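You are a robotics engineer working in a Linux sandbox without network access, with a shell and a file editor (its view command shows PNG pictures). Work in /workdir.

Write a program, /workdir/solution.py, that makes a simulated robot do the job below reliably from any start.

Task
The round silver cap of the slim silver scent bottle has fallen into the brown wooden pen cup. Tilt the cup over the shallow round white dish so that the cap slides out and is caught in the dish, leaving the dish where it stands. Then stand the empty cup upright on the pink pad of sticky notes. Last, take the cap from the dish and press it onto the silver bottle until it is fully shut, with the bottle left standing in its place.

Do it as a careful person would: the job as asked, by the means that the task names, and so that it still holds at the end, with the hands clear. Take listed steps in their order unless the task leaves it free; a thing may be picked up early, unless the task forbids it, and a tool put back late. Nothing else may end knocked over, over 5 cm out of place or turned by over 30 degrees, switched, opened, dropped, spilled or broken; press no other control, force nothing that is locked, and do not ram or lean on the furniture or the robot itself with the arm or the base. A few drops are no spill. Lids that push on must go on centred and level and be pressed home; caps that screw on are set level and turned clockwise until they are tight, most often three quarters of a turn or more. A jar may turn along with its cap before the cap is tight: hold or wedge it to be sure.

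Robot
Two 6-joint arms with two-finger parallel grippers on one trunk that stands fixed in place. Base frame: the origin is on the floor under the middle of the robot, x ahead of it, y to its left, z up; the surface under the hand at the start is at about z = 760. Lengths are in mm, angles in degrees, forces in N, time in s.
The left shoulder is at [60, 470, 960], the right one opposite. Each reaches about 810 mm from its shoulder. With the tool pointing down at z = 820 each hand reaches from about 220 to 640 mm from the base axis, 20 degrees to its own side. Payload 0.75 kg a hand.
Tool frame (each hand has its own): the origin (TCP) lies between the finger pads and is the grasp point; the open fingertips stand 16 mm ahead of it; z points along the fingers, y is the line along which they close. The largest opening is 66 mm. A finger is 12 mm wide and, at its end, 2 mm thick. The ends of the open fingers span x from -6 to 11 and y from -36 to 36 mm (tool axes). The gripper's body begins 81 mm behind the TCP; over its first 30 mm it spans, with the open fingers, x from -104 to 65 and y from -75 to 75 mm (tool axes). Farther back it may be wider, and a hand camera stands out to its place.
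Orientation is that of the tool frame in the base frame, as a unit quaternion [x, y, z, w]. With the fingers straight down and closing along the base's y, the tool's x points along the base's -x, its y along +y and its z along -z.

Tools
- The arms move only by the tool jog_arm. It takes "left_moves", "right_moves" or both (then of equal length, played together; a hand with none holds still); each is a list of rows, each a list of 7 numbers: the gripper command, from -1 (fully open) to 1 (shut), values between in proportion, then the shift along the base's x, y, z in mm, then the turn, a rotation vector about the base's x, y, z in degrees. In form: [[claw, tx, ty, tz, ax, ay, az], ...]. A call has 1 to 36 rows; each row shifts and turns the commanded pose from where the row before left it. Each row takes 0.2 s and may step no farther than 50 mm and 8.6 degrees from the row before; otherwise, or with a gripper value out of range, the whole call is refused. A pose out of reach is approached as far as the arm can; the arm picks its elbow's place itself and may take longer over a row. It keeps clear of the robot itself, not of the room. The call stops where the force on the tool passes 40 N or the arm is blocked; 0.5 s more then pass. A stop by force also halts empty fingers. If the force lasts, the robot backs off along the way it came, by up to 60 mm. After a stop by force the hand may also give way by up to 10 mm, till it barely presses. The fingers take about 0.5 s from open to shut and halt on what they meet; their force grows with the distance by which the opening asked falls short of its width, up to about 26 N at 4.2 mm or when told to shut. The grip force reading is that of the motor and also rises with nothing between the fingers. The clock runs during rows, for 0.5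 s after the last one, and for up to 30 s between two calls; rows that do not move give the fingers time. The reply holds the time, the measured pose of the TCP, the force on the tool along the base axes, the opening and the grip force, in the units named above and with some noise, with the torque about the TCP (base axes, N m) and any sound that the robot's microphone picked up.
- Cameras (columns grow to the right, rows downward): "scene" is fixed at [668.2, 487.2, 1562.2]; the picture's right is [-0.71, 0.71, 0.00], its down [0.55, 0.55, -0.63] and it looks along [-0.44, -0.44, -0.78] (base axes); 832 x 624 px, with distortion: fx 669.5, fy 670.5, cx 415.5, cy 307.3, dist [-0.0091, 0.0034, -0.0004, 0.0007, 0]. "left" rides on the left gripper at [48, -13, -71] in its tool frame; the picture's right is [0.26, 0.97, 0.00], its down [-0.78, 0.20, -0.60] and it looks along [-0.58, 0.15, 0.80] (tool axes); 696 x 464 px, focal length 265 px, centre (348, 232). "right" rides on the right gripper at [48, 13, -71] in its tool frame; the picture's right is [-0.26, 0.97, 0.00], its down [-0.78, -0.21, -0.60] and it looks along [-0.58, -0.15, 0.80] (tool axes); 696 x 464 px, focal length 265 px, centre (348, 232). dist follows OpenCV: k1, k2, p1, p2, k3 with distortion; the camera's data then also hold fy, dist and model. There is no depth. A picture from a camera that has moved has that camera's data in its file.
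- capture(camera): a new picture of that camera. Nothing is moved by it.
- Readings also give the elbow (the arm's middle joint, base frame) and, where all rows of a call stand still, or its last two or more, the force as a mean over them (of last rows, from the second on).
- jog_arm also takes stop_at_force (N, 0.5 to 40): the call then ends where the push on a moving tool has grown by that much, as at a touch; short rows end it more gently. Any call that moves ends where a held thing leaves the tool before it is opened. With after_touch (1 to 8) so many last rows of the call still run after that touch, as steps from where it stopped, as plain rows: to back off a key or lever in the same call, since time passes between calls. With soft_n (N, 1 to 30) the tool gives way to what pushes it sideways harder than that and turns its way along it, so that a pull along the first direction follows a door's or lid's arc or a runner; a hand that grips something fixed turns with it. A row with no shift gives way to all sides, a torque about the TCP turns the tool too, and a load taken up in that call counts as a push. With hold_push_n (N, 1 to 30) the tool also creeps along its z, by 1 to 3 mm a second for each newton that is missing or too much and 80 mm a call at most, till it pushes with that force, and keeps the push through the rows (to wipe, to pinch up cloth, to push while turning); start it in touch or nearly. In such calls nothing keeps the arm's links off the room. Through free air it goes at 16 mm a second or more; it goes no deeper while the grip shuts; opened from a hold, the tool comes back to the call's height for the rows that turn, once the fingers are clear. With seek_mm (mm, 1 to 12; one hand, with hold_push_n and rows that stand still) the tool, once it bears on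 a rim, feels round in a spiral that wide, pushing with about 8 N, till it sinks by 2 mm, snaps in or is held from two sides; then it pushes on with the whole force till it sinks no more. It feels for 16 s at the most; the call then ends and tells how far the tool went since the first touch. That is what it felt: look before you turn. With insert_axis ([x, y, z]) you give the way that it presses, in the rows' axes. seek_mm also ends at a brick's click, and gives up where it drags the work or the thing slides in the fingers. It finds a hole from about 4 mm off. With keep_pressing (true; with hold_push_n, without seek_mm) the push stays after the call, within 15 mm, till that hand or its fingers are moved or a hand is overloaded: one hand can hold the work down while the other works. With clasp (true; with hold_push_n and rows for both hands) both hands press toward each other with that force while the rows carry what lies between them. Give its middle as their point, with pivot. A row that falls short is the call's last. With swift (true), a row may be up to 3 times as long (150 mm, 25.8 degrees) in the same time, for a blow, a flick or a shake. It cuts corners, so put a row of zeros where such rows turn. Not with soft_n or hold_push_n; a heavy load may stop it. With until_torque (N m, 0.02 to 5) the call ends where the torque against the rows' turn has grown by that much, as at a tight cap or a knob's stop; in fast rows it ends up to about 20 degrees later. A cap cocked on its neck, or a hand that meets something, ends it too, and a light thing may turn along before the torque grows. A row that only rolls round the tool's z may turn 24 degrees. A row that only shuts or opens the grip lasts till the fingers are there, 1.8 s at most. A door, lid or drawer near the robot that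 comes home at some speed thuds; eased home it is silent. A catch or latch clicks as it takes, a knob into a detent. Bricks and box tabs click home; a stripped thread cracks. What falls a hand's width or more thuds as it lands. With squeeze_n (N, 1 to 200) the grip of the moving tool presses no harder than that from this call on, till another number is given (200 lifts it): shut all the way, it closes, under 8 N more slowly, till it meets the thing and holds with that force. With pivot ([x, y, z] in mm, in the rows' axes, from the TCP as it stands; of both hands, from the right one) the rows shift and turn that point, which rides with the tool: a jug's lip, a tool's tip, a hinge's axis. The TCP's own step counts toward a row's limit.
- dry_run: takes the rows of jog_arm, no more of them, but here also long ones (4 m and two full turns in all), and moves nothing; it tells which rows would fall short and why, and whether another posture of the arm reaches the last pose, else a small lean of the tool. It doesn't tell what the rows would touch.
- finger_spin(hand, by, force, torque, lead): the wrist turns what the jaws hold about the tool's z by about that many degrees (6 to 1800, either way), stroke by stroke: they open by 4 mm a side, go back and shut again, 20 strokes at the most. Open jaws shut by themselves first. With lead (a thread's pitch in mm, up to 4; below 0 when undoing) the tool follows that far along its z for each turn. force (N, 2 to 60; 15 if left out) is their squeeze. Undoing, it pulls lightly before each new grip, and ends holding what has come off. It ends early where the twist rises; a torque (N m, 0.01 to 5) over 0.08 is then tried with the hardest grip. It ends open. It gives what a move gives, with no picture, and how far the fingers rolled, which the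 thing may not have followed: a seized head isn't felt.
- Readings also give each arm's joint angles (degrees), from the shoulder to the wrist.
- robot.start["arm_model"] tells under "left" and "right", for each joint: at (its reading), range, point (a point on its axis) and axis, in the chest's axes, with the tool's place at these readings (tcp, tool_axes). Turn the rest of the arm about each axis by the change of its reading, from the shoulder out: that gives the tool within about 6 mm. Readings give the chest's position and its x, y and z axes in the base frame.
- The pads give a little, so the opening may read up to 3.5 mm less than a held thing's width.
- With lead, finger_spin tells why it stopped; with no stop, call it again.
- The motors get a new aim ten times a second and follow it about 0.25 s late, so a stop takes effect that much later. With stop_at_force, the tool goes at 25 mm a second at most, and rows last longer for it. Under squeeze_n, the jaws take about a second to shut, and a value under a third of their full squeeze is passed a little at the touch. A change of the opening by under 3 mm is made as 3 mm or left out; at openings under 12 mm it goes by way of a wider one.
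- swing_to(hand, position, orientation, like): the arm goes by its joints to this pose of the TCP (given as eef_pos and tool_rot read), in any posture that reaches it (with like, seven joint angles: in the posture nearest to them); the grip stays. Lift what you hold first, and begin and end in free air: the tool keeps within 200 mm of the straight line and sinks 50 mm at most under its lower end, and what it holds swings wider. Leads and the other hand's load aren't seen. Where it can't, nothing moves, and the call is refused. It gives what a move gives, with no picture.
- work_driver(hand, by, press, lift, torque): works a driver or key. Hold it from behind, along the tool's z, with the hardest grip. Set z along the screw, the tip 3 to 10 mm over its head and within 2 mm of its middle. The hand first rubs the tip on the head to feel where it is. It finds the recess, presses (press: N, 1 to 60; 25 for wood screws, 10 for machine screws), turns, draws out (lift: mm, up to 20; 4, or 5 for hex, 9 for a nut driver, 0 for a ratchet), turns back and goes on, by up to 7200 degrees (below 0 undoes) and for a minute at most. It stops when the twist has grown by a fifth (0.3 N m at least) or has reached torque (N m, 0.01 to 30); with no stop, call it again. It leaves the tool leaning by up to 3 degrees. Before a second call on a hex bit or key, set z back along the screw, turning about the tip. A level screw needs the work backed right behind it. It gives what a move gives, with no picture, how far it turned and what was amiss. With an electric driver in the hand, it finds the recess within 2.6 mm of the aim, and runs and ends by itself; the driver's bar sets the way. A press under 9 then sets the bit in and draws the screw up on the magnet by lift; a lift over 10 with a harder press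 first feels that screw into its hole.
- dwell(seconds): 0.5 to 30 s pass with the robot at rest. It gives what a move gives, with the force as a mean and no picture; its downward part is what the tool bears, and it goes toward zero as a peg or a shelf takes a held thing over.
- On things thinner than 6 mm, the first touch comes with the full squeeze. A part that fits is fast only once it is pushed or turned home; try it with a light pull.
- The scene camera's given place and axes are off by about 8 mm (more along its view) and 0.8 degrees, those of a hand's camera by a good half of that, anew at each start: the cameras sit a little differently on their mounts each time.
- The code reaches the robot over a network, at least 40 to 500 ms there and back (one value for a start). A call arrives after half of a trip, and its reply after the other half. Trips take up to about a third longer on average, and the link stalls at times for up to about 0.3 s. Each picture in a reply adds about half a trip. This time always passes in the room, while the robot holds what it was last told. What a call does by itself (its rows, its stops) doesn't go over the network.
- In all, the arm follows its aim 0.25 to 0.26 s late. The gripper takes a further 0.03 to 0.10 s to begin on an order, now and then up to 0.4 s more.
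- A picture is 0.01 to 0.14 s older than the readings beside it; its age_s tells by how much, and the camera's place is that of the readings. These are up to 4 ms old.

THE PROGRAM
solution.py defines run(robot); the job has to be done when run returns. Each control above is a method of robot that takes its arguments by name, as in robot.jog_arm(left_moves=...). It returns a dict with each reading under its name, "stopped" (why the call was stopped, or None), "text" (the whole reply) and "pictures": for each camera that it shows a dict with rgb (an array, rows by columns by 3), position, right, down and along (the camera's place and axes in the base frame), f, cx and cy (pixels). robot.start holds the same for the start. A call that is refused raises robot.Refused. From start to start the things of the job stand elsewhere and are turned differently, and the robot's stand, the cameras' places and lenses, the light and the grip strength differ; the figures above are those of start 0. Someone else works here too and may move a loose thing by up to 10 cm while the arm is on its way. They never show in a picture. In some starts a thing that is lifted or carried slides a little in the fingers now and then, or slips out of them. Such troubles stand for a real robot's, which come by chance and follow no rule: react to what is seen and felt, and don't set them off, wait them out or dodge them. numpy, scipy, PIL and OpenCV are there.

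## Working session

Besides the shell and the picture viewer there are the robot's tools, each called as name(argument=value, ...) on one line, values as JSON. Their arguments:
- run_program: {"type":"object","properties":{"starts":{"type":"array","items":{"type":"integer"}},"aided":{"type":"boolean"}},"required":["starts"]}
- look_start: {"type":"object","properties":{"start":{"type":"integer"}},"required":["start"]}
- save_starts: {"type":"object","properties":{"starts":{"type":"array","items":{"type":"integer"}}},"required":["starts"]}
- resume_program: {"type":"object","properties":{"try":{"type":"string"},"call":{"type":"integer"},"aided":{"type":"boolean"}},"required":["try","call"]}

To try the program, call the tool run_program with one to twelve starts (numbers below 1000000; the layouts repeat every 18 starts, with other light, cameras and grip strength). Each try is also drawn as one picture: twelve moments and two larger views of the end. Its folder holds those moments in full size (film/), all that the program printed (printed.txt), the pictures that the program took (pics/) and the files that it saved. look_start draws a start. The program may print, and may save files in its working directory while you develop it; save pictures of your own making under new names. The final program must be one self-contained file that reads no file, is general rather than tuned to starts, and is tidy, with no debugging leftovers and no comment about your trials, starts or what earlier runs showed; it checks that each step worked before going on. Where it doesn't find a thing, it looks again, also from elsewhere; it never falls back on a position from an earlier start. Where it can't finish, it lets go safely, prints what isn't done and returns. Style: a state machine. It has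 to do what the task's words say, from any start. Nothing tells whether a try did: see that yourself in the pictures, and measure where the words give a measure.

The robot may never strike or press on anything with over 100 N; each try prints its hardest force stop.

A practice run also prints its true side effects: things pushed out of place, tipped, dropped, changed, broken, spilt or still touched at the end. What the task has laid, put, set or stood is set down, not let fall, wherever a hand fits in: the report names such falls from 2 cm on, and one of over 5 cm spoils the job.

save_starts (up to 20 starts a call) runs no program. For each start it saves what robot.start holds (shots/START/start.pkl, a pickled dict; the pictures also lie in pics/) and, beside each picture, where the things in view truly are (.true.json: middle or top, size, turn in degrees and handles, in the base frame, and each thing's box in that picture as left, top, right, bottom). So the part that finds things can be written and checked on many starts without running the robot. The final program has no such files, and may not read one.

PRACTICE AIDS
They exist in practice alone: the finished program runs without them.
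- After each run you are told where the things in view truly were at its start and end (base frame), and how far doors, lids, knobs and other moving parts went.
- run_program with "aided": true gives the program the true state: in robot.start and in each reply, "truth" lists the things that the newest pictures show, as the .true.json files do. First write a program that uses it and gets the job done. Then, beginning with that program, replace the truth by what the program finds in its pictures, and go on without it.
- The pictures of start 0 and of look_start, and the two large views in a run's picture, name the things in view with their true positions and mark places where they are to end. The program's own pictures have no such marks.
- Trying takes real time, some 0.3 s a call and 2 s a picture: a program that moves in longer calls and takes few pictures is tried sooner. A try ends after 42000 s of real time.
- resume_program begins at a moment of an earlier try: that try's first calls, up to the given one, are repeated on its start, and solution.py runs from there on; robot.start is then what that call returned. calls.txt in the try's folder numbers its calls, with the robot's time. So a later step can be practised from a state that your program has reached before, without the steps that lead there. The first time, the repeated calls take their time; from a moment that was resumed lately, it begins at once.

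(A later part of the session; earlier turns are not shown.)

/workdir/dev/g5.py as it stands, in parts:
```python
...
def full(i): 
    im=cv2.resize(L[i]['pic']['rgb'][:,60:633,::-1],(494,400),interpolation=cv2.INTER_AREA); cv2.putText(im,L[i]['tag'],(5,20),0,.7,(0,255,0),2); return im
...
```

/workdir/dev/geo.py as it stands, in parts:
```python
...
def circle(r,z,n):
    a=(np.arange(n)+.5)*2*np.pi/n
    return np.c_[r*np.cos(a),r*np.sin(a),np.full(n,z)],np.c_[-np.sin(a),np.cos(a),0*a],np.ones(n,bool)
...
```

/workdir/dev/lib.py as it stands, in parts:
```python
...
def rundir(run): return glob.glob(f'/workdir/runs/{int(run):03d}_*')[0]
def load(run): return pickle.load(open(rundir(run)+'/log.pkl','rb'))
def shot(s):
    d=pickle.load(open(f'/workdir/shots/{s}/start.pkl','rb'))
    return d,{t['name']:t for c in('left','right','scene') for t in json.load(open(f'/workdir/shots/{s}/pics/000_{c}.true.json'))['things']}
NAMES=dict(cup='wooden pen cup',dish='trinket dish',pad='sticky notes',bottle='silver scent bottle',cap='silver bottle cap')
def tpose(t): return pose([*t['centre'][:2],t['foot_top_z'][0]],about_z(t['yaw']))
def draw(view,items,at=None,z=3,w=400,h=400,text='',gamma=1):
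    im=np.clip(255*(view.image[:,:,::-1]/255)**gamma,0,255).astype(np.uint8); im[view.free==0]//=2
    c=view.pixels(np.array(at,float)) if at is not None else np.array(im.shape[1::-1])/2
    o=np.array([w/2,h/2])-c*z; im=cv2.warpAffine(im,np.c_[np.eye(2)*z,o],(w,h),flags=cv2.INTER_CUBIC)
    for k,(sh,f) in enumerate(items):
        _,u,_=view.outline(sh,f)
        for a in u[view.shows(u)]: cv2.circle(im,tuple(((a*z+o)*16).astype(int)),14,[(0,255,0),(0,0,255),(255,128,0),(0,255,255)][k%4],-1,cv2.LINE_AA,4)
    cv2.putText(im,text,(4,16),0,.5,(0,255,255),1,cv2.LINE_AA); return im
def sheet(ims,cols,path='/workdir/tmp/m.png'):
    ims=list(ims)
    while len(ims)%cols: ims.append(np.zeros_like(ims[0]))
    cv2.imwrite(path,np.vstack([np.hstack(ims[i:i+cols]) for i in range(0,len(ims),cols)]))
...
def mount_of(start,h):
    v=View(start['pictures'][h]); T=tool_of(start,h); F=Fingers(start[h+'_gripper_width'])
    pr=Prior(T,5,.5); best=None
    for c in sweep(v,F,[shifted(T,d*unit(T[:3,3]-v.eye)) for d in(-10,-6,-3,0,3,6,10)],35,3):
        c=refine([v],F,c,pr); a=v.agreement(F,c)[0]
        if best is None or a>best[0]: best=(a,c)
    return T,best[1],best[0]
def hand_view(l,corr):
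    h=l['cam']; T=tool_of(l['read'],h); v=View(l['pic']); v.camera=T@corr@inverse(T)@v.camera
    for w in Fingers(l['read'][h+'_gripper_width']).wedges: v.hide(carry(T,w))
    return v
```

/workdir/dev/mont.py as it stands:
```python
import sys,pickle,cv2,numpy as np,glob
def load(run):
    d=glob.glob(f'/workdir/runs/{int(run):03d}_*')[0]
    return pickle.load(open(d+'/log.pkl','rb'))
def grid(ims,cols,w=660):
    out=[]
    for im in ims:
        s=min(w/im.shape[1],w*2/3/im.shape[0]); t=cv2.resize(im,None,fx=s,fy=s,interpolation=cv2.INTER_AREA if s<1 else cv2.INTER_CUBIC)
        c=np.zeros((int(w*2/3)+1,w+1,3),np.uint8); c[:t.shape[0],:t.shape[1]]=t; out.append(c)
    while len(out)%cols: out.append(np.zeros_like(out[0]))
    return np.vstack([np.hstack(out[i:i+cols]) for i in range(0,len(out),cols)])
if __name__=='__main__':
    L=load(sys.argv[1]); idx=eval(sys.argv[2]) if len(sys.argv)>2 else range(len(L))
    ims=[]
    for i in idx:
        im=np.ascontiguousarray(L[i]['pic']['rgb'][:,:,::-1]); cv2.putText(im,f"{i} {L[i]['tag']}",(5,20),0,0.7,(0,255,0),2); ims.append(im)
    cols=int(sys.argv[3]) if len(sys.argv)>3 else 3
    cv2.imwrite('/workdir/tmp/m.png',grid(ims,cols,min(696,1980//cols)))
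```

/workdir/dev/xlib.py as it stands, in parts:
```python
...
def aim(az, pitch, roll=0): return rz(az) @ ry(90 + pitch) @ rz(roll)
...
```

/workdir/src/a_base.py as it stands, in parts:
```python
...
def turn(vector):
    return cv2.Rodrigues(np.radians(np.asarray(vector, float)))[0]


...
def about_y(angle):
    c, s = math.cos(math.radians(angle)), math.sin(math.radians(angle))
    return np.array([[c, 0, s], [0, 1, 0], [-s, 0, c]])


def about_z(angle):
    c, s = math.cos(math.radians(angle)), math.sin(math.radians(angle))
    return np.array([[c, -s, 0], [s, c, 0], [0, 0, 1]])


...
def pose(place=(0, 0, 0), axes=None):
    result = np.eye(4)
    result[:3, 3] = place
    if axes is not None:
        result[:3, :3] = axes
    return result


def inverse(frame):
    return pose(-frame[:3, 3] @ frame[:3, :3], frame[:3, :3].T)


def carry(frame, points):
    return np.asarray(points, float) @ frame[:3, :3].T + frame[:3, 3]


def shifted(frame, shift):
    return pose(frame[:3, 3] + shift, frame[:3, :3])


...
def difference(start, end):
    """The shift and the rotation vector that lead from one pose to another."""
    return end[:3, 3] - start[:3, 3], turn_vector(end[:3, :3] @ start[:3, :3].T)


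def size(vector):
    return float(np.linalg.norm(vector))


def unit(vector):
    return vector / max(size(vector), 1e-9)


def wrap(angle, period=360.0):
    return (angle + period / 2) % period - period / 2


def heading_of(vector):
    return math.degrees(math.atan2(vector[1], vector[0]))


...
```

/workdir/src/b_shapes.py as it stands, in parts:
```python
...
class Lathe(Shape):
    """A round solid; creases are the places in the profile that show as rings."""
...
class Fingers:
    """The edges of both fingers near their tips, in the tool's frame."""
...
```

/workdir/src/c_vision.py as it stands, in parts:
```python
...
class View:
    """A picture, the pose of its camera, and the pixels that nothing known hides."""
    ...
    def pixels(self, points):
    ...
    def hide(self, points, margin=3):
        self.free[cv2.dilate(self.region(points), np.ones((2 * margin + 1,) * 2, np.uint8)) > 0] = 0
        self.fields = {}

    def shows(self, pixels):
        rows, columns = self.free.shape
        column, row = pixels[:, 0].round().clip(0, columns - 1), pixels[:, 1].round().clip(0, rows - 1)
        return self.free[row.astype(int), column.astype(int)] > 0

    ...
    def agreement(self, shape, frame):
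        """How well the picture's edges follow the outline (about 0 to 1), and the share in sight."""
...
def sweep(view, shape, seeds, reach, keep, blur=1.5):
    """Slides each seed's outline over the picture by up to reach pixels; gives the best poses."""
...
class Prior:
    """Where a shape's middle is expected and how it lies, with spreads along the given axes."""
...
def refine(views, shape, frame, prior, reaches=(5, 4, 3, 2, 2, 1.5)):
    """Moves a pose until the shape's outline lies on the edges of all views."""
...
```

View /workdir/tmp/m.png

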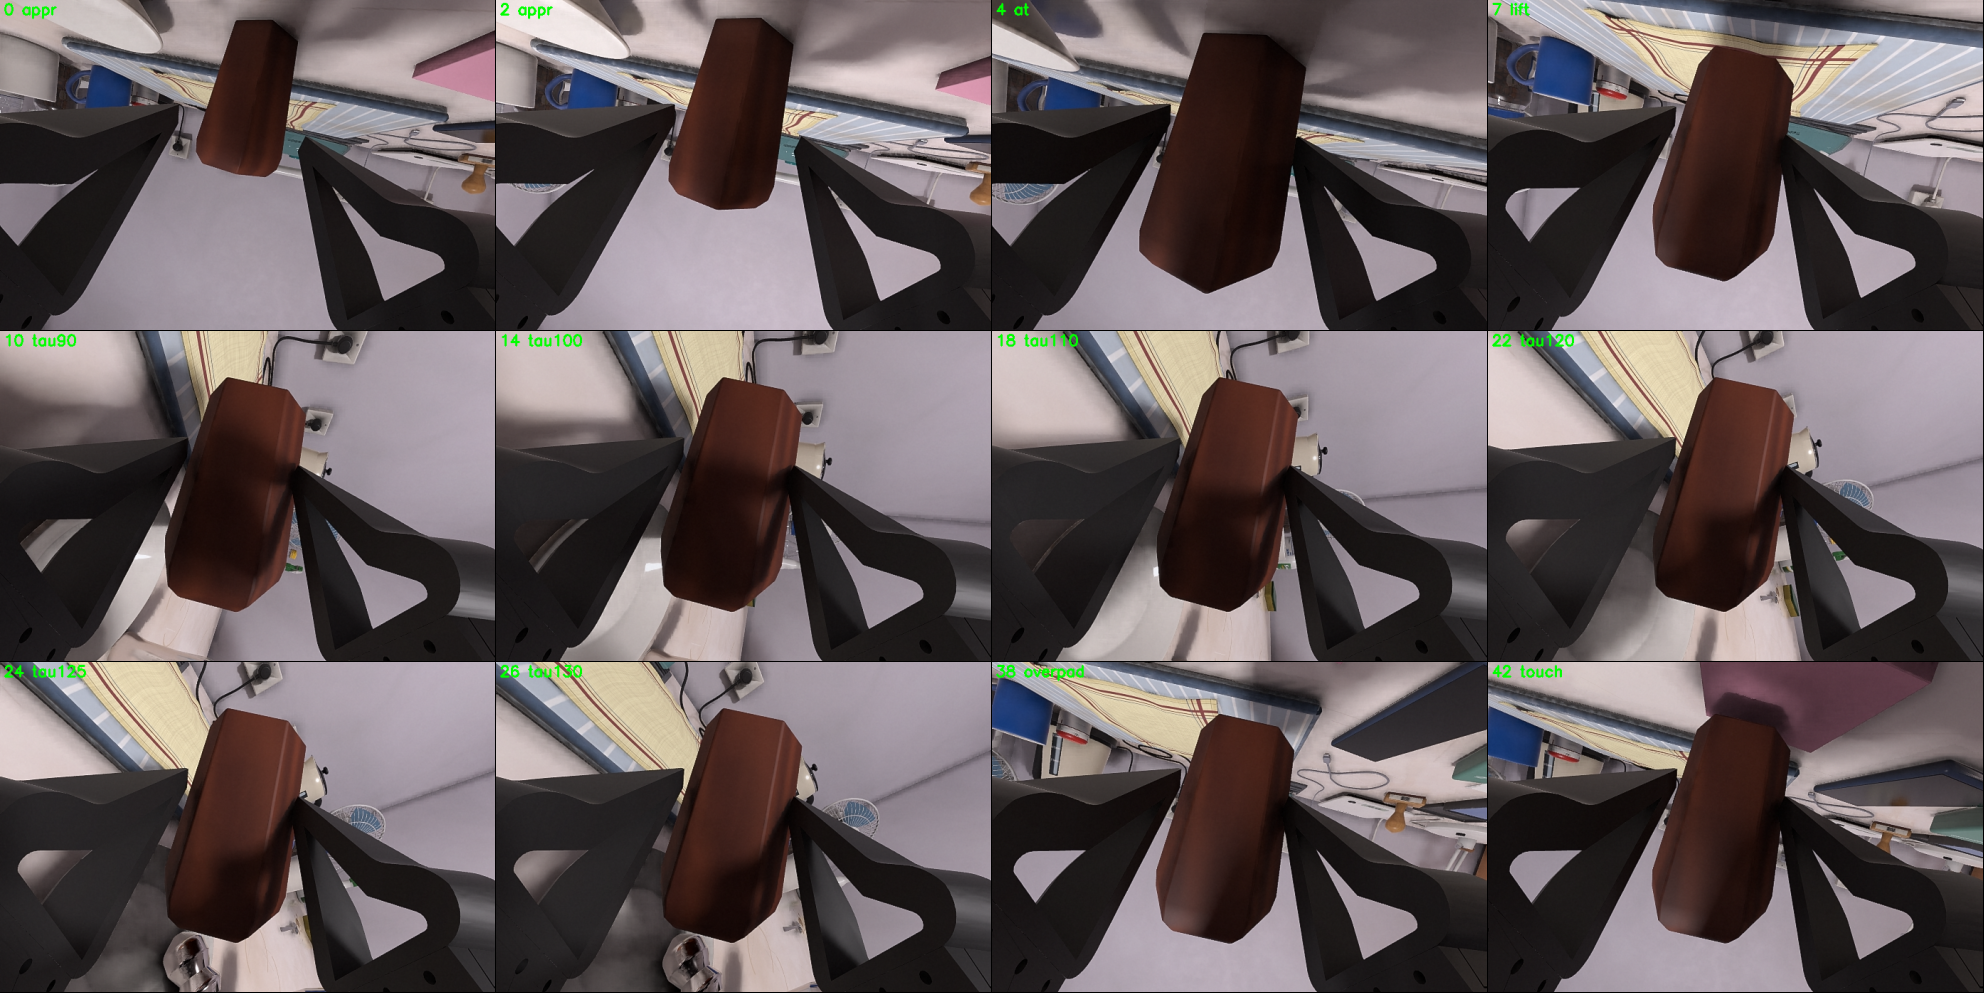

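```bash
cd /workdir && python3 - <<'E'
import re
s=open('src/b_shapes.py').read()
s=re.sub(r'CAP = Lathe.*\n','CAP = Lathe([(8.8, 0), (12.2, 5.9), (8.8, 13.8), (12.5, 22), (12, 31), (7.9, 35.5), (1, 38)], 1.5,\n            creases=[0, 1, 2, 3, 4])\n',s)
open('src/b_shapes.py','w').write(s)
E
cat > src/d_arm.py <<'E'
# ---------------------------------------------------------------- the arms

class Setback(Exception):
    """A step did not go as planned."""


def block(xs, ys, zs, spacing=20.0):
    lines = [np.linspace(a, b, 1 + math.ceil(abs(b - a) / spacing)) for a, b in (xs, ys, zs)]
    return np.array(list(itertools.product(*lines)))


def straight(start, end, pace=15.0):
    """Poses along a straight move, without the first; pace is the mm from one to the next."""
    shift, spin = difference(start, end)
    count = max(1, math.ceil(max(size(shift), 4 * size(spin)) / pace))
    return [pose(start[:3, 3] + shift * k / count, turn(spin * k / count) @ start[:3, :3])
            for k in range(1, count + 1)]


def blend(start, end, pace=2.5):
    """Postures along an even move of all joints, without the first."""
    count = max(1, math.ceil(np.abs((end - start) * [1, 1, 1, 0.4, 0.6, 0.4]).max() / pace))
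    return [start + (end - start) * k / count for k in range(1, count + 1)]


class Chain:
    """An arm's geometry. A posture is: waist, shoulder, elbow, forearm roll, wrist, tool roll."""
    UPPER, FOREARM, HAND, CROOK = 305.94, 300.0, 200.0, 11.31
    LOW = np.array([-170, -99, CROOK + 14, -168, -100, -168])
    HIGH = np.array([170, 65, 170, 168, 120, 168])

    def __init__(self, name):
        self.name, self.sign = name, -1 if name == "left" else 1
        self.shoulder = np.array([60.0, -470.0 * self.sign, 960.0])
        self.body = np.vstack([block((-31, 31), (-68, 68), (-105, -72)), block((-104, -50), (-23, 23), (-125, -88)),
                               block((42, 65), (4 * self.sign, 26 * self.sign), (-90, -68)),
                               block((-25, 25), (-35, 35), (-225, -125), 25)])

    def links(self, posture):
        """The elbow, the wrist and the tool's pose."""
        waist = about_z(self.sign * posture[0])
        forearm = waist @ about_y(posture[1] + posture[2])
        elbow = self.shoulder + waist @ about_y(posture[1] + self.CROOK)[:, 2] * self.UPPER
        wrist = elbow + forearm[:, 2] * self.FOREARM
        axes = forearm @ about_z(self.sign * posture[3]) @ about_y(posture[4]) @ about_z(self.sign * posture[5])
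        return elbow, wrist, pose(wrist + axes[:, 2] * self.HAND, axes)

    def forward(self, posture):
        return self.links(posture)[2]

    def postures(self, frame, spare=0.0):
        """The postures that reach a pose with at least spare degrees left to every limit."""
        reach = frame[:3, 3] - frame[:3, 2] * self.HAND - self.shoulder
        cosine = (reach @ reach - self.UPPER ** 2 - self.FOREARM ** 2) / (2 * self.UPPER * self.FOREARM)
        if abs(cosine) > 1:
            return []
        bend = math.acos(cosine)
        upper = math.degrees(math.atan2(math.hypot(reach[0], reach[1]), reach[2])
                             - math.atan2(self.FOREARM * math.sin(bend), self.UPPER + self.FOREARM * cosine))
        waist, bend = heading_of(reach), math.degrees(bend)
        hand = (about_z(waist) @ about_y(upper + bend)).T @ frame[:3, :3]
        wrist = math.degrees(math.acos(min(1.0, max(-1.0, hand[2, 2]))))
        roll, spin = heading_of(hand[:, 2]), heading_of((-hand[2, 0], hand[2, 1]))
        found = [np.array([self.sign * waist, upper - self.CROOK, bend + self.CROOK, self.sign * wrap(roll + flip),
                           wrist * side, self.sign * wrap(spin + flip)]) for flip, side in ((0, 1), (180, -1))]
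        return [posture for posture in found if self.leeway(posture) >= spare]

    def leeway(self, posture):
        return min((posture - self.LOW).min(), (self.HIGH - posture).min())

    def posture(self, frame, near, spare=0.0):
        return min(self.postures(frame, spare), key=lambda found: np.abs(found - near).sum(), default=None)

    def trace(self, frames, start, spare=0.0):
        """The postures along a run of poses, or None where the arm cannot follow it smoothly."""
        path = [start]
        for frame in frames:
            posture = self.posture(frame, path[-1], spare)
            if posture is None or np.abs(posture - path[-1]).max() > 50:
                return None
            path.append(posture)
        return path[1:]

    def radial(self, point):
        return heading_of(point - self.shoulder)


class Arm(Chain):
    """Moves an arm. Friction leaves each joint a dead band, so the commands lead the motion."""
    DEAD_BAND = np.array([0.35, 1.9, 0.8, 0.5, 0.5, 0.5])
    STRAIGHT_WRIST = 8.0

    def __init__(self, rig, name):
        super().__init__(name)
        self.rig, self.claw, self.lead = rig, -1.0, np.zeros(6)
        self.mount = np.eye(4)

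    def reading(self, name):
        return self.rig.readings[f"{self.name}_{name}"]

    @property
    def tool(self):
        return pose(self.reading("eef_pos"), Rotation.from_quat(self.reading("tool_rot")).as_matrix())

    @property
    def opening(self):
        return self.reading("gripper_width")

    @property
    def joints(self):
        coarse = np.delete(np.array(self.reading("joint angles"), float), 2)
        fine = self.posture(self.tool, coarse, -30)
        return coarse if fine is None or np.abs(fine - coarse).max() > 4 else fine

    def send(self, rows, **options):
        rows = [[float(value) for value in (self.claw, *row)] for row in rows]
        return self.rig.call("jog_arm", **{self.name + "_moves": rows}, **options)

    def drive(self, path, **options):
        """Runs through postures that lie close together. Gives the reason if it was stopped."""
        here = self.joints
        frames = [self.forward(here + self.lead)]
        for before, after in zip([here, *path], path):
            self.lead = np.clip(self.lead + 8 * (after - before), -self.DEAD_BAND / 2, self.DEAD_BAND / 2)
            frames += straight(frames[-1], self.forward(after + self.lead), 30)
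        rows = [np.concatenate(difference(a, b)) for a, b in zip(frames, frames[1:])]
        for first in range(0, len(rows), 36):
            stopped = self.send(rows[first:first + 36], **options)
            if stopped:
                return stopped
        return None

    def swing(self, posture):
        frame, here = self.forward(posture), self.joints
        self.lead = np.sign(posture - here) * self.DEAD_BAND / 2
        return self.rig.call("swing_to", hand=self.name, position=frame[:3, 3].tolist(),
                             orientation=Rotation.from_matrix(frame[:3, :3]).as_quat().tolist(),
                             like=np.insert(posture, 2, 0).tolist())

    def run(self, path):
        """Follows a path of postures, and swings by the joints where the wrist is nearly straight."""
        steps = zip([self.joints, *path], path)
        for kinked, group in itertools.groupby(steps, lambda step: self.is_bent(*step)):
            part = [after for _, after in group]
            for piece in [part] if kinked else [part[k:k + 6] for k in range(0, len(part), 6)]:
                stopped = self.drive(piece) if kinked else self.swing(piece[-1])
                if stopped:
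                    raise Setback(f"the {self.name} arm was stopped ({stopped})")
                if size(self.tool[:3, 3] - self.forward(piece[-1])[:3, 3]) > 45:
                    raise Setback(f"the {self.name} arm fell short of its aim")

    def is_bent(self, before, after):
        return before[4] * after[4] > 0 and min(abs(before[4]), abs(after[4])) > self.STRAIGHT_WRIST

    def line(self, frame, pace=15.0):
        path = self.trace(straight(self.tool, frame, pace), self.joints, -4)
        if path is None:
            raise Setback(f"the {self.name} arm cannot make a straight move")
        return path

    def move(self, frame, pace=15.0, within=None):
        """Goes straight to a pose; with within, it then corrects until it is that near."""
        stopped = self.drive(self.line(frame, pace))
        if stopped:
            raise Setback(f"the {self.name} arm was stopped ({stopped})")
        if within:
            self.settle(frame, within)

    def settle(self, frame, within):
        for _ in range(8):
            here = self.joints
            shift, spin = difference(self.tool, frame)
            if size(shift) < within and size(spin) < 0.8 + within / 2:
                return
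            step = self.correction(here, shift, spin)
            lead = self.lead
            if self.drive([here + step]):
                raise Setback(f"the {self.name} arm was stopped while it settled")
            lost = step + self.lead - lead - (self.joints - here)
            self.lead = np.clip(lead + lost, -self.DEAD_BAND / 2, self.DEAD_BAND / 2)

    def correction(self, posture, shift, spin):
        """A small step of the joints that spares the sticky shoulder and puts place before turn."""
        start, weights = self.forward(posture), np.array([1, 1, 1, 0.7, 0.7, 0.7])
        slopes = np.array([np.concatenate(difference(start, self.forward(posture + step))) * 100 * weights
                           for step in np.eye(6) / 100]).T
        wanted = np.r_[shift, spin] * weights
        for reluctance in (0.05, 1e4):
            step = np.linalg.solve(slopes.T @ slopes + np.diag([0.05, reluctance, 0.05, 0.05, 0.05, 0.05]),
                                   slopes.T @ wanted)
            if abs(step[1]) > 0.3:
                break
        return step

    def grip(self, opening, **options):
        self.claw = 1 - opening / 33
        self.send([np.zeros(6)] * 3, **options)

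    def look(self):
        view = View(self.rig.picture(self.name))
        tool = self.tool
        view.camera = tool @ self.mount @ inverse(tool) @ view.camera
        for wedge in Fingers(self.opening).wedges:
            view.hide(carry(tool, wedge))
        return view

    def calibrate(self, picture):
        """Finds how the camera sits on its mount from where it shows the fingers."""
        view, tool, fingers = View(picture), self.tool, Fingers(self.opening)
        seeds = [shifted(tool, depth * unit(tool[:3, 3] - view.eye)) for depth in range(-9, 10, 3)]
        fits = [refine([view], fingers, seed, Prior(tool, 5, 0.5)) for seed in sweep(view, fingers, seeds, 35, 3)]
        best = max(fits, key=lambda fit: view.agreement(fingers, fit)[0])
        self.mount = inverse(best) @ tool
        return view.agreement(fingers, best)[0]


class Rig:
    """The robot and its latest readings."""

    def __init__(self, robot):
        self.robot, self.readings = robot, robot.start
        self.arms = [Arm(self, "left"), Arm(self, "right")]

    def call(self, control, **arguments):
        try:
            self.readings = getattr(self.robot, control)(**arguments)
        except self.robot.Refused as refusal:
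            raise Setback(f"{control} was refused ({refusal})") from refusal
        return self.readings["stopped"]

    def picture(self, camera):
        return self.robot.capture(camera=camera)["pictures"][camera]


E
cat > dev/spy.py <<'E'
"""Wraps the robot so that every call and picture is logged (development only)."""
import pickle,numpy as np,cv2,os
class Spy:
    def __init__(s,robot):
        s._r=robot; s.start=robot.start; s.Refused=robot.Refused; s.truth={}; s.tag=''; s.last=robot.start; s.n=0; s.calls=0; s.f=open('log.pks','wb'); s.note(robot.start)
        if 'left_eef_pos' in s.start:
            for c,p in s.start.get('pictures',{}).items(): s.dump(c,p,s.start)
    def note(s,r):
        for t in r.get('truth') or []: s.truth[t['name']]=t
    def dump(s,c,p,r):
        q=dict(p); q['rgb']=cv2.imencode('.png',np.asarray(p['rgb']),[cv2.IMWRITE_PNG_COMPRESSION,1])[1]
        pickle.dump(dict(tag=s.tag,cam=c,pic=q,truth=r.get('truth'),call=s.calls,read={k:v for k,v in s.last.items() if k not in('pictures','truth','text')}),s.f); s.f.flush(); s.n+=1
    def __getattr__(s,name):
        def f(**kw):
            r=getattr(s._r,name)(**kw); s.note(r); s.calls+=1
            if name=='capture': s.dump(kw['camera'],r['pictures'][kw['camera']],r)
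            elif 'left_eef_pos' in r:
                s.last=r
                snd=[l for l in r['text'].split('\n') if any(w in l.lower() for w in('sound','heard','click','thud','microph'))]
                if snd or r['stopped']: print('   [call',s.calls,r['stopped'],snd,']')
            return r
        return f
def read_log(path):
    out=[]
    with open(path,'rb') as f:
        while True:
            try: l=pickle.load(f)
            except Exception: break
            l['pic']['rgb']=cv2.imdecode(l['pic']['rgb'],1); out.append(l)
    return out
E
python3 - <<'E'
s=open('/workdir/dev/lib.py').read()
s=s.replace("def load(run): return pickle.load(open(rundir(run)+'/log.pkl','rb'))","from spy import Spy,read_log\ndef load(run):\n    d=rundir(run)\n    return read_log(d+'/log.pks') if os.path.exists(d+'/log.pks') else pickle.load(open(d+'/log.pkl','rb'))")
open('/workdir/dev/lib.py','w').write(s)
s=open('/workdir/dev/mont.py').read()
s=s.replace("def load(run):\n    d=glob.glob(f'/workdir/runs/{int(run):03d}_*')[0]\n    return pickle.load(open(d+'/log.pkl','rb'))","from lib import load")
open('/workdir/dev/mont.py','w').write(s)
E
cat > dev/e7.py <<'E'
import sys; sys.path.insert(0,'/workdir/dev')
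from lib import *
def run(robot):
    robot=Spy(robot); rig=Rig(robot); rng=np.random.default_rng(1)
    for arm in rig.arms:
        s=arm.sign; res=[]
        for p,R in [([420,-s*200,980.],aim(s*40,90)),([480,-s*100,960.],aim(s*40,20)),([400,-s*250,960.],aim(s*30,75,40)),([400,-s*250,930.],aim(s*30,35))]:
            F=pose(p,R); q=arm.posture(F,arm.joints); n=robot.calls; arm.run(blend(arm.joints,q)); print(arm.name,'run',robot.calls-n,q,arm.joints-q,difference(F,arm.tool)[0])
            for k in range(6):
                G=shifted(F,rng.normal(0,[2,8][k%2],3)); n=robot.calls; arm.move(G); e=difference(G,arm.tool); arm.settle(G,.6); e2=difference(G,arm.tool)
                res.append((size(e[0]),robot.calls-n-1,size(e2[0]),size(e2[1])))
        print(np.array(res).T.round(1))
        arm.run(blend(arm.joints,arm.posture(pose([300,-s*400,1100],aim(0,90)),arm.joints)))
E
cp dev/e7.py solution.py
```

```text
(no output)
```

run_program(starts=[0,5,9], aided=true)

```text
start 0: the program ran to its end; ended at 303 s after 304 calls; force stops 0; side effects: none; picture: runs/010_start0/film.png
truly, at the start (base frame, mm): wooden pen cup middle [451.0, 201.0, 812.0], turned -167.0 degrees; trinket dish middle [405.0, 81.0, 772.0], turned 174.0 degrees; sticky notes middle [421.0, 358.0, 765.0], turned 78.0 degrees; silver scent bottle middle [357.0, -24.0, 819.0], turned -131.0 degrees; silver bottle cap middle [451.0, 201.0, 787.0], turned -167.0 degrees; mug middle [595.0, -280.0, 807.0], turned -80.0 degrees; mug middle [665.0, -180.0, 807.0], turned -125.0 degrees; creased handkerchief middle [668.0, 147.0, 777.0], its own corners [[526.0, 285.0, 778.0], [528.0, 26.0, 780.0], [793.0, 20.0, 777.0], [791.0, 279.0, 781.0]], 100% lying open; teaspoon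 middle [490.0, -320.0, 767.0], turned -78.0 degrees; table ironing board middle [665.0, 150.0, 768.0], turned -90.0 degrees
truly, at the end (base frame, mm): wooden pen cup middle [451.0, 201.0, 812.0], turned -167.0 degrees; trinket dish middle [405.0, 81.0, 772.0], turned 174.0 degrees; sticky notes middle [421.0, 358.0, 765.0], turned 78.0 degrees; silver scent bottle middle [357.0, -24.0, 819.0], turned -131.0 degrees; teaspoon middle [490.0, -320.0, 767.0], turned -78.0 degrees; lid middle [670.0, -460.0, 970.0], turned -90.0 degrees; silver bottle cap middle [451.0, 201.0, 787.0], turned -167.0 degrees; mobile phone middle [525.0, 475.0, 765.0], turned 76.0 degrees; spray bottle trigger middle [664.0, -574.0, 985.0], turned to -0.0 degrees (shut 0.0, open 20.0); power bank middle [515.0, 575.0, 771.0], turned 108.0 degrees; mug middle [595.0, -280.0, 807.0], turned -80.0 degrees; lid middle [705.0, -350.0, 913.0], turned 35.0 degrees
truly, parts that move: dial turns from 0 (shut) to 355 (open) degrees: 0 at the start, 0 to 0 on the way, 0 at the end; kettle switch turns from 0 (shut) to 14 (open) degrees: 0 at the start, 0 to 0 on the way, 0 at the end; spray bottle trigger turns from 0 (shut) to 20 (open) degrees: -0 at the start, -0 to -0 on the way, -0 at the end
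left run 1 [36.87 18.77 79.8  -0.   81.43 -3.13] [-0.18  0.15  0.68  0.5  -0.38 -0.5 ] [-1.4  0.7 -4.7]
left run 3 [ 42.08  17.58 114.1    5.27 -21.75  -4.19] [ 0.04  1.28 -0.06  0.91 -0.21 -0.88] [  0.8   0.4 -11.5]
left run 3 [ 33.33   2.29 108.03  -1.06  54.71 -36.17] [-0.23 -0.45 -0.59  0.19  0.57 -0.6 ] [1.5 0.3 6.1]
left run 3 [ 34.88  -4.46 141.36  18.84 -12.45 -15.63] [-0.01  0.64 -0.13 -0.4   0.36  0.96] [-0.5 -0.4 -4.6]
[[3.7 2.4 1.2 0.3 2.7 3.8 0.3 1.  2.  5.5 3.1 5.5 1.2 0.3 2.  1.  2.  1.6 2.  1.7 2.1 0.7 0.5 1. ]
 [3.  8.  6.  0.  7.  7.  0.  5.  4.  8.  8.  3.  8.  0.  8.  4.  2.  5.  8.  8.  1.  8.  0.  8. ]
 [0.5 0.7 0.5 0.3 0.4 0.6 0.3 0.5 0.6 2.1 1.7 0.5 1.2 0.3 1.4 0.5 0.2 0.5 1.2 1.7 0.6 1.1 0.5 2. ]
 [0.5 0.6 0.4 0.3 0.5 0.4 0.2 0.7 0.7 0.3 1.1 0.6 0.6 0.1 0.3 0.3 0.4 0.5 0.6 0.4 0.6 0.7 0.6 0.7]]
right run 1 [36.87 18.77 79.8   0.   81.43 -3.13] [-0.66  0.37 -1.09  1.1   1.6  -0.79] [ 0.2 -1.6  2.8]
right run 3 [ 42.08  17.58 114.1    5.27 -21.75  -4.19] [-0.11  0.52 -0.03 -1.15 -0.23  0.9 ] [ 0.1  0.6 -4. ]
right run 3 [ 33.33   2.29 108.03  -1.06  54.71  43.83] [ 0.45  0.05 -0.67 -1.16  0.61  0.7 ] [1.3 0.7 3.1]
right run 3 [ 34.88  -4.46 141.36  18.84 -12.45 -15.63] [ 0.11  0.13  0.19 -0.01 -0.55 -0.02] [-0.2  0.1 -0.6]
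[[1.  5.  2.6 2.  1.7 1.6 4.1 6.4 1.7 2.  1.7 1.6 1.3 1.  0.5 1.3 2.4 1.4 1.2 1.1 2.9 1.9 0.6 1.9]
 [8.  6.  8.  7.  2.  3.  8.  8.  2.  8.  1.  3.  3.  4.  0.  8.  3.  7.  6.  1.  1.  3.  4.  8. ]
 [0.6 0.4 2.3 0.6 0.4 0.5 2.3 0.9 0.5 0.5 0.3 0.4 0.6 0.6 0.5 1.  0.6 0.5 0.4 0.6 0.3 0.3 0.3 0.5]
 [0.4 0.6 0.2 0.4 0.3 0.3 1.1 1.  0.4 0.2 0.2 0.3 0.2 0.6 0.4 0.2 0.1 0.3 0.6 0.6 0.5 0.5 0.3 0.6]]

start 5: the program ran to its end; ended at 311 s after 357 calls; force stops 0; side effects: none; picture: runs/010_start5/film.png
truly, at the start (base frame, mm): wooden pen cup middle [479.0, 24.0, 812.0], turned -53.0 degrees; trinket dish middle [406.0, -117.0, 772.0], turned -71.0 degrees; sticky notes middle [458.0, 144.0, 765.0], turned -135.0 degrees; silver scent bottle middle [514.0, -184.0, 819.0], turned -45.0 degrees
truly, at the end (base frame, mm): wooden pen cup middle [479.0, 24.0, 812.0], turned -53.0 degrees; trinket dish middle [406.0, -117.0, 772.0], turned -71.0 degrees; sticky notes middle [458.0, 144.0, 765.0], turned -135.0 degrees; silver scent bottle middle [514.0, -184.0, 819.0], turned -45.0 degrees
left run 1 [36.87 18.77 79.8  -0.   81.43 -3.13] [-0.49 -0.14 -0.21  0.78  0.96 -0.48] [-1.3  2.4  2.2]
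left run 3 [ 42.08  17.58 114.1    5.27 -21.75  -4.19] [-0.08  1.11  0.18 -0.44 -0.44  0.55] [ -0.1   0.5 -10.7]
left run 3 [ 33.33   2.29 108.03  -1.06  54.71 -36.17] [-0.33 -0.16 -0.78  0.61  1.06 -0.83] [0.7 0.3 4.7]
left run 3 [ 34.88  -4.46 141.36  18.84 -12.45 -15.63] [-0.69  1.   -0.16 -2.3   0.38  2.91] [ 1.5  2.4 -6.7]
[[1.3 6.2 2.8 3.3 4.3 3.6 6.7 2.8 4.7 3.7 5.4 5.4 0.7 0.7 0.8 1.3 1.2 3.5 1.4 2.3 1.8 2.3 1.9 1. ]
 [5.  8.  7.  8.  4.  7.  1.  8.  1.  7.  8.  2.  5.  3.  5.  5.  8.  5.  4.  7.  8.  8.  4.  5. ]
 [0.2 0.7 0.6 1.1 0.3 0.6 0.6 0.8 0.5 0.5 0.8 0.5 0.2 0.4 0.4 0.5 1.4 0.3 0.3 0.5 1.  1.3 0.4 0.5]
 [0.5 0.5 0.5 0.7 0.3 0.  0.4 1.1 0.3 0.8 0.7 0.4 0.8 0.3 0.2 0.1 0.5 0.5 0.8 0.6 0.2 0.5 1.  0.4]]
right run 1 [36.87 18.77 79.8   0.   81.43 -3.13] [-0.5   0.02  0.53  1.04  0.1  -0.43] [-1.9 -1.8 -2.9]
right run 3 [ 42.08  17.58 114.1    5.27 -21.75  -4.19] [-0.02  0.72  0.35  0.37 -0.49 -0.15] [-0.3 -1.4 -8. ]
right run 3 [ 33.33   2.29 108.03  -1.06  54.71  43.83] [ 0.38 -0.18 -0.55 -1.05  0.65  0.68] [0.8 0.1 4. ]
right run 3 [ 34.88  -4.46 141.36  18.84 -12.45 -15.63] [ 0.12 -0.07 -0.03  0.55  0.22 -0.63] [-0.6  0.4  0. ]
[[2.9 1.2 4.9 1.8 0.8 2.5 4.1 3.9 4.1 0.7 6.4 3.7 1.6 1.7 2.4 1.2 2.4 3.  2.3 1.7 4.2 2.3 1.4 1.6]
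 [3.  8.  8.  7.  1.  8.  8.  5.  2.  7.  8.  8.  8.  8.  8.  4.  8.  5.  8.  5.  8.  8.  1.  7. ]
 [0.5 1.7 1.1 0.4 0.3 0.7 1.9 0.3 0.3 0.4 1.8 1.3 0.6 0.4 0.4 0.4 0.9 0.5 1.1 0.4 0.7 0.8 0.4 0.6]
 [0.3 0.5 0.4 0.4 0.4 0.5 0.5 0.7 0.4 0.8 0.1 1.1 0.5 0.4 0.6 0.1 0.3 0.8 0.6 0.6 0.6 0.2 0.7 0.4]]

start 9: the program ran to its end; ended at 321 s after 311 calls; force stops 0; side effects: none; picture: runs/010_start9/film.png
truly, at the start (base frame, mm): wooden pen cup middle [355.0, 146.0, 812.0], turned -105.0 degrees; trinket dish middle [361.0, -25.0, 772.0], turned -16.0 degrees; sticky notes middle [424.0, 334.0, 765.0], turned -124.0 degrees; silver scent bottle middle [476.0, -137.0, 819.0], turned -52.0 degrees; silver bottle cap middle [355.0, 146.0, 787.0], turned -105.0 degrees; mobile phone middle [575.0, 425.0, 765.0], turned 76.0 degrees; power bank middle [565.0, 525.0, 771.0], turned 108.0 degrees
truly, at the end (base frame, mm): wooden pen cup middle [355.0, 146.0, 812.0], turned -105.0 degrees; trinket dish middle [361.0, -25.0, 772.0], turned -16.0 degrees; sticky notes middle [424.0, 334.0, 765.0], turned -124.0 degrees; silver scent bottle middle [476.0, -137.0, 819.0], turned -52.0 degrees; silver bottle cap middle [355.0, 146.0, 787.0], turned -105.0 degrees; teaspoon middle [540.0, -370.0, 767.0], turned -78.0 degrees; mobile phone middle [575.0, 425.0, 765.0], turned 76.0 degrees; power bank middle [565.0, 525.0, 771.0], turned 108.0 degrees
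truly, parts that move: dial turns from 0 (shut) to 355 (open) degrees: 0 at the start, 0 to 0 on the way, 0 at the end; kettle switch turns from 0 (shut) to 14 (open) degrees: 0 at the start, 0 to 0 on the way, 0 at the end
left run 1 [36.87 18.77 79.8  -0.   81.43 -3.13] [-0.18  0.38  0.1   0.74  0.37 -0.16] [-2.   0.  -3.5]
left run 3 [ 42.08  17.58 114.1    5.27 -21.75  -4.19] [-0.02  0.97  0.01  0.11 -0.2  -0.21] [ 0.3  0.2 -8.9]
left run 3 [ 33.33   2.29 108.03  -1.06  54.71 -36.17] [-0.24  0.09 -1.17  0.67  1.22 -0.44] [ 1.5 -1.2  5.1]
left run 3 [ 34.88  -4.46 141.36  18.84 -12.45 -15.63] [-0.19  0.9  -0.07 -0.32  0.11  0.54] [ 0.3  1.  -6.2]
[[3.  2.5 2.9 1.1 1.9 2.2 8.7 1.8 2.3 2.9 3.9 3.3 1.4 1.1 2.  0.4 0.4 1.9 0.6 1.6 1.8 3.4 2.5 1.3]
 [6.  2.  8.  3.  1.  8.  3.  7.  2.  4.  8.  2.  4.  4.  2.  0.  0.  4.  5.  8.  8.  5.  8.  8. ]
 [0.4 0.5 2.2 0.6 0.5 2.1 0.5 0.5 0.5 0.4 1.6 0.3 0.4 0.6 0.6 0.4 0.4 0.6 0.3 0.6 2.8 0.5 0.5 1.7]
 [0.4 0.7 0.5 0.3 0.8 0.7 0.5 0.9 0.5 0.2 1.  0.5 0.3 0.4 0.2 0.4 0.3 0.6 0.6 0.4 1.1 0.5 1.  0.6]]
right run 1 [36.87 18.77 79.8   0.   81.43 -3.13] [-0.56  0.61 -0.46  1.28  0.92 -0.62] [-0.8 -0.6 -2.3]
right run 3 [ 42.08  17.58 114.1    5.27 -21.75  -4.19] [-0.18  0.5   0.17 -1.03 -0.03  0.93] [-0.3 -0.8 -6. ]
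right run 3 [ 33.33   2.29 108.03  -1.06  54.71  43.83] [ 0.68 -0.11 -0.93 -1.66  1.17  1.36] [0.8 0.5 5.3]
right run 3 [ 34.88  -4.46 141.36  18.84 -12.45 -15.63] [-0.12  0.13 -0.13 -0.38  0.21  0.96] [ 0.5 -0.1 -0.6]
[[1.6 1.7 3.3 2.  1.6 1.  3.3 2.7 3.2 1.9 5.2 1.8 2.3 2.  2.5 3.5 2.3 1.4 2.  1.2 0.8 0.5 1.5 2.7]
 [8.  8.  8.  6.  8.  7.  8.  2.  1.  4.  3.  8.  5.  4.  5.  8.  8.  4.  3.  8.  8.  0.  4.  1. ]
 [1.7 0.9 2.3 0.5 1.9 0.3 1.  0.4 0.4 0.2 0.4 3.3 0.3 0.5 0.4 3.1 0.4 0.5 0.5 1.2 1.7 0.5 0.5 0.5]
 [0.6 0.3 0.6 0.4 0.2 0.6 0.9 1.  0.5 0.2 0.9 1.  0.3 0.5 0.7 0.5 0.1 0.7 0.8 0.4 0.1 0.2 0.3 0.6]]
```

```bash
cd /workdir && cat > dev/e7.py <<'E'
import sys; sys.path.insert(0,'/workdir/dev')
from lib import *
f=lambda v:' '.join(f'{x:5.2f}' for x in v)
def run(robot):
    robot=Spy(robot); rig=Rig(robot); rng=np.random.default_rng(1); out=[]
    arm=rig.arms[0]; s=arm.sign
    for p,R in [([420,-s*200,980.],aim(s*40,90)),([480,-s*100,960.],aim(s*40,20)),([400,-s*250,960.],aim(s*30,75,40))]:
        F=pose(p,R); q=arm.posture(F,arm.joints); arm.run(blend(arm.joints,q))
        for nrows in (1,3):
            # triangular sweeps of all joints in small steps
            for d in [3]+[-.35]*10+[.35]*10:
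                h=arm.joints; dc=d*np.array([.4,1,.6,.5,.5,.5]); r=np.concatenate(difference(arm.forward(h),arm.forward(h+dc)))
                arm.send([r/nrows]*nrows); out.append((nrows,dc,arm.joints-h))
            for d in [-3,3,-3,3]:
                h=arm.joints; dc=d*np.array([.4,1,.6,.5,.5,.5]); r=np.concatenate(difference(arm.forward(h),arm.forward(h+dc)))
                arm.send([r/nrows]*nrows); out.append((nrows,dc,arm.joints-h))
    pickle.dump(out,open('steps.pkl','wb'))
E
cp dev/e7.py solution.py
```

```text
(no output)
```

run_program(starts=[5], aided=true)

```text
start 5: the program ran to its end; ended at 160 s after 157 calls; force stops 0; side effects: none; picture: runs/011_start5/film.png
truly, at the start (base frame, mm): wooden pen cup middle [479.0, 24.0, 812.0], turned -53.0 degrees; trinket dish middle [406.0, -117.0, 772.0], turned -71.0 degrees; sticky notes middle [458.0, 144.0, 765.0], turned -135.0 degrees; silver scent bottle middle [514.0, -184.0, 819.0], turned -45.0 degrees
truly, at the end (base frame, mm): wooden pen cup middle [479.0, 24.0, 812.0], turned -53.0 degrees; trinket dish middle [406.0, -117.0, 772.0], turned -71.0 degrees; sticky notes middle [458.0, 144.0, 765.0], turned -135.0 degrees; silver scent bottle middle [514.0, -184.0, 819.0], turned -45.0 degrees; mobile phone middle [625.0, 275.0, 765.0], turned 76.0 degrees; power bank middle [615.0, 375.0, 771.0], turned 108.0 degrees; index card middle [595.0, 505.0, 761.0], turned -82.0 degrees; grey lead plug middle [741.0, 238.0, 763.0], turned 113.0 degrees; index card middle [691.0, 492.0, 761.0], turned -92.0 degrees
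```

```bash
cd /workdir && cat > dev/t3.py <<'E'
import pickle,numpy as np,cv2
O=pickle.load(open('/workdir/runs/011_start5/steps.pkl','rb'))
W=np.full((900,1800,3),255,np.uint8)
for g in range(6):
    o=O[25*g:25*g+25]; C=np.cumsum([x[1] for x in o],0); M=np.cumsum([x[2] for x in o],0); C-=C[0]; M-=M[0]
    for j in range(6):
        k=60/[.4,1,.6,.5,.5,.5][j]; P=np.c_[260+300*j+C[:,j]*k,40+300*(g//2)-M[:,j]*k].astype(np.int32)
        col=[(0,0,255),(255,0,0)][g%2]; cv2.polylines(W,[P[:21]],False,col,1,cv2.LINE_AA)
        for p in P[:21]: cv2.circle(W,tuple(p),2,col,-1)
        for p in P[21:]: cv2.circle(W,tuple(p),5,col,1)
    print(o[0][0],np.array([x[1]-x[2] for x in o[21:]]).round(2).tolist())
cv2.imwrite('/workdir/tmp/m.png',W)
E
python3 dev/t3.py
```

```text
1 [[-0.13, -2.42, -0.66, -0.08, -0.78, -0.34], [0.22, 2.76, 0.58, 0.47, 0.64, 0.11], [-0.14, -2.24, -1.03, -0.47, -0.71, -0.18], [0.14, 2.7, 0.43, 0.63, 0.55, 0.15]]
3 [[-0.27, -2.53, -0.44, -0.18, -0.72, -0.45], [0.21, 2.93, 0.48, 0.3, 0.36, 0.09], [-0.34, -2.28, -1.25, -0.2, -0.28, -0.12], [0.33, 2.72, 0.56, 0.48, 0.67, 0.08]]
1 [[-0.27, -2.28, -0.68, -0.92, -0.86, 0.31], [0.13, 2.79, 0.3, -0.28, 0.9, 1.01], [-0.49, -2.65, -1.08, -0.88, -0.29, -0.15], [0.28, 3.02, 0.41, -0.19, 0.43, 0.83]]
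3 [[-0.26, -2.33, -0.8, -0.32, -0.42, -0.07], [0.19, 2.74, 0.52, -0.35, 0.69, 0.58], [-0.22, -2.08, -1.03, -0.45, -0.69, 0.32], [0.32, 2.78, 0.13, 0.17, 0.77, 0.06]]
1 [[-0.44, -2.19, -0.59, -0.43, -0.72, -0.14], [0.32, 2.36, 0.87, 0.7, 0.39, 0.15], [-0.61, -2.43, -0.71, -0.16, -0.83, -0.9], [0.5, 3.04, 0.1, 0.51, 0.72, 0.22]]
3 [[-0.38, -1.82, -1.06, -0.05, -0.35, -0.26], [0.17, 2.44, 0.82, 0.48, 0.2, 0.0], [-0.31, -2.17, -0.69, -0.32, -0.6, -0.22], [0.42, 2.31, 0.64, 0.18, 0.62, 0.3]]
```

View /workdir/tmp/m.png

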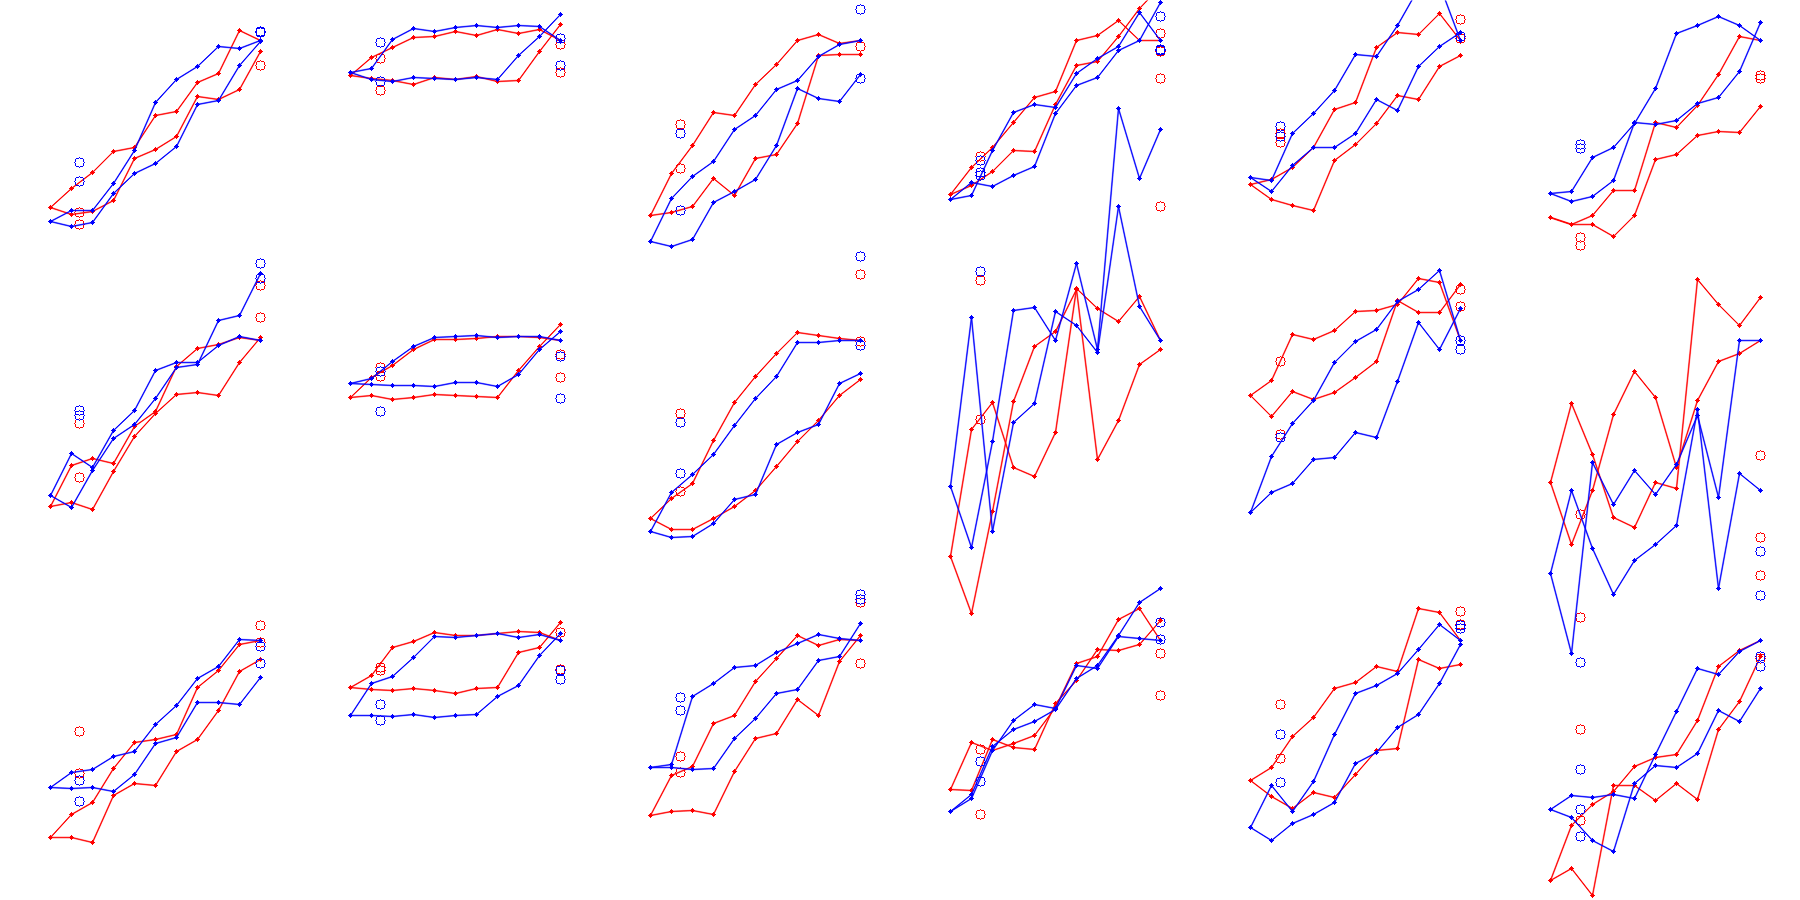

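```bash
cd /workdir && sed -i 's/DEAD_BAND = np.array(.*/DEAD_BAND = np.array([0.25, 2.0, 0.6, 0.3, 0.4, 0.3])/; s/step = self.correction(here, shift, spin)/step = 0.85 * self.correction(here, shift, spin)/' src/d_arm.py && cat > dev/t6.py <<'E'
from ba import *
st,tr=shot(0); corr={}
for h in('left','right'): T,T2,a=mount_of(st,h); corr[h]=inverse(T2)@T
B=tpose(tr[NAMES['bottle']]); ims=[]
for r in(3,7):
  for i,l in enumerate(load(r)):
    if l['cam']=='scene': continue
    v=hand_view(l,corr[l['cam']]); top=carry(B,[0,0,100]); u=v.pixels(top)
    if size(top-v.eye)>220 or not v.shows(u[None])[0]: continue
    f=sweep(v,BOTTLE,[B],35,1)[0]; f=refine([v],BOTTLE,f,Prior(B,8,2))
    ims.append(draw(v,[(BOTTLE,f)],carry(f,[0,0,95]),size(top-v.eye)/45,390,390,f'{r} {i} {v.agreement(BOTTLE,f)[0]:.2f}'))
sheet(ims,5)
E
cd dev; python3 t6.py
```

```text
(no output)
```

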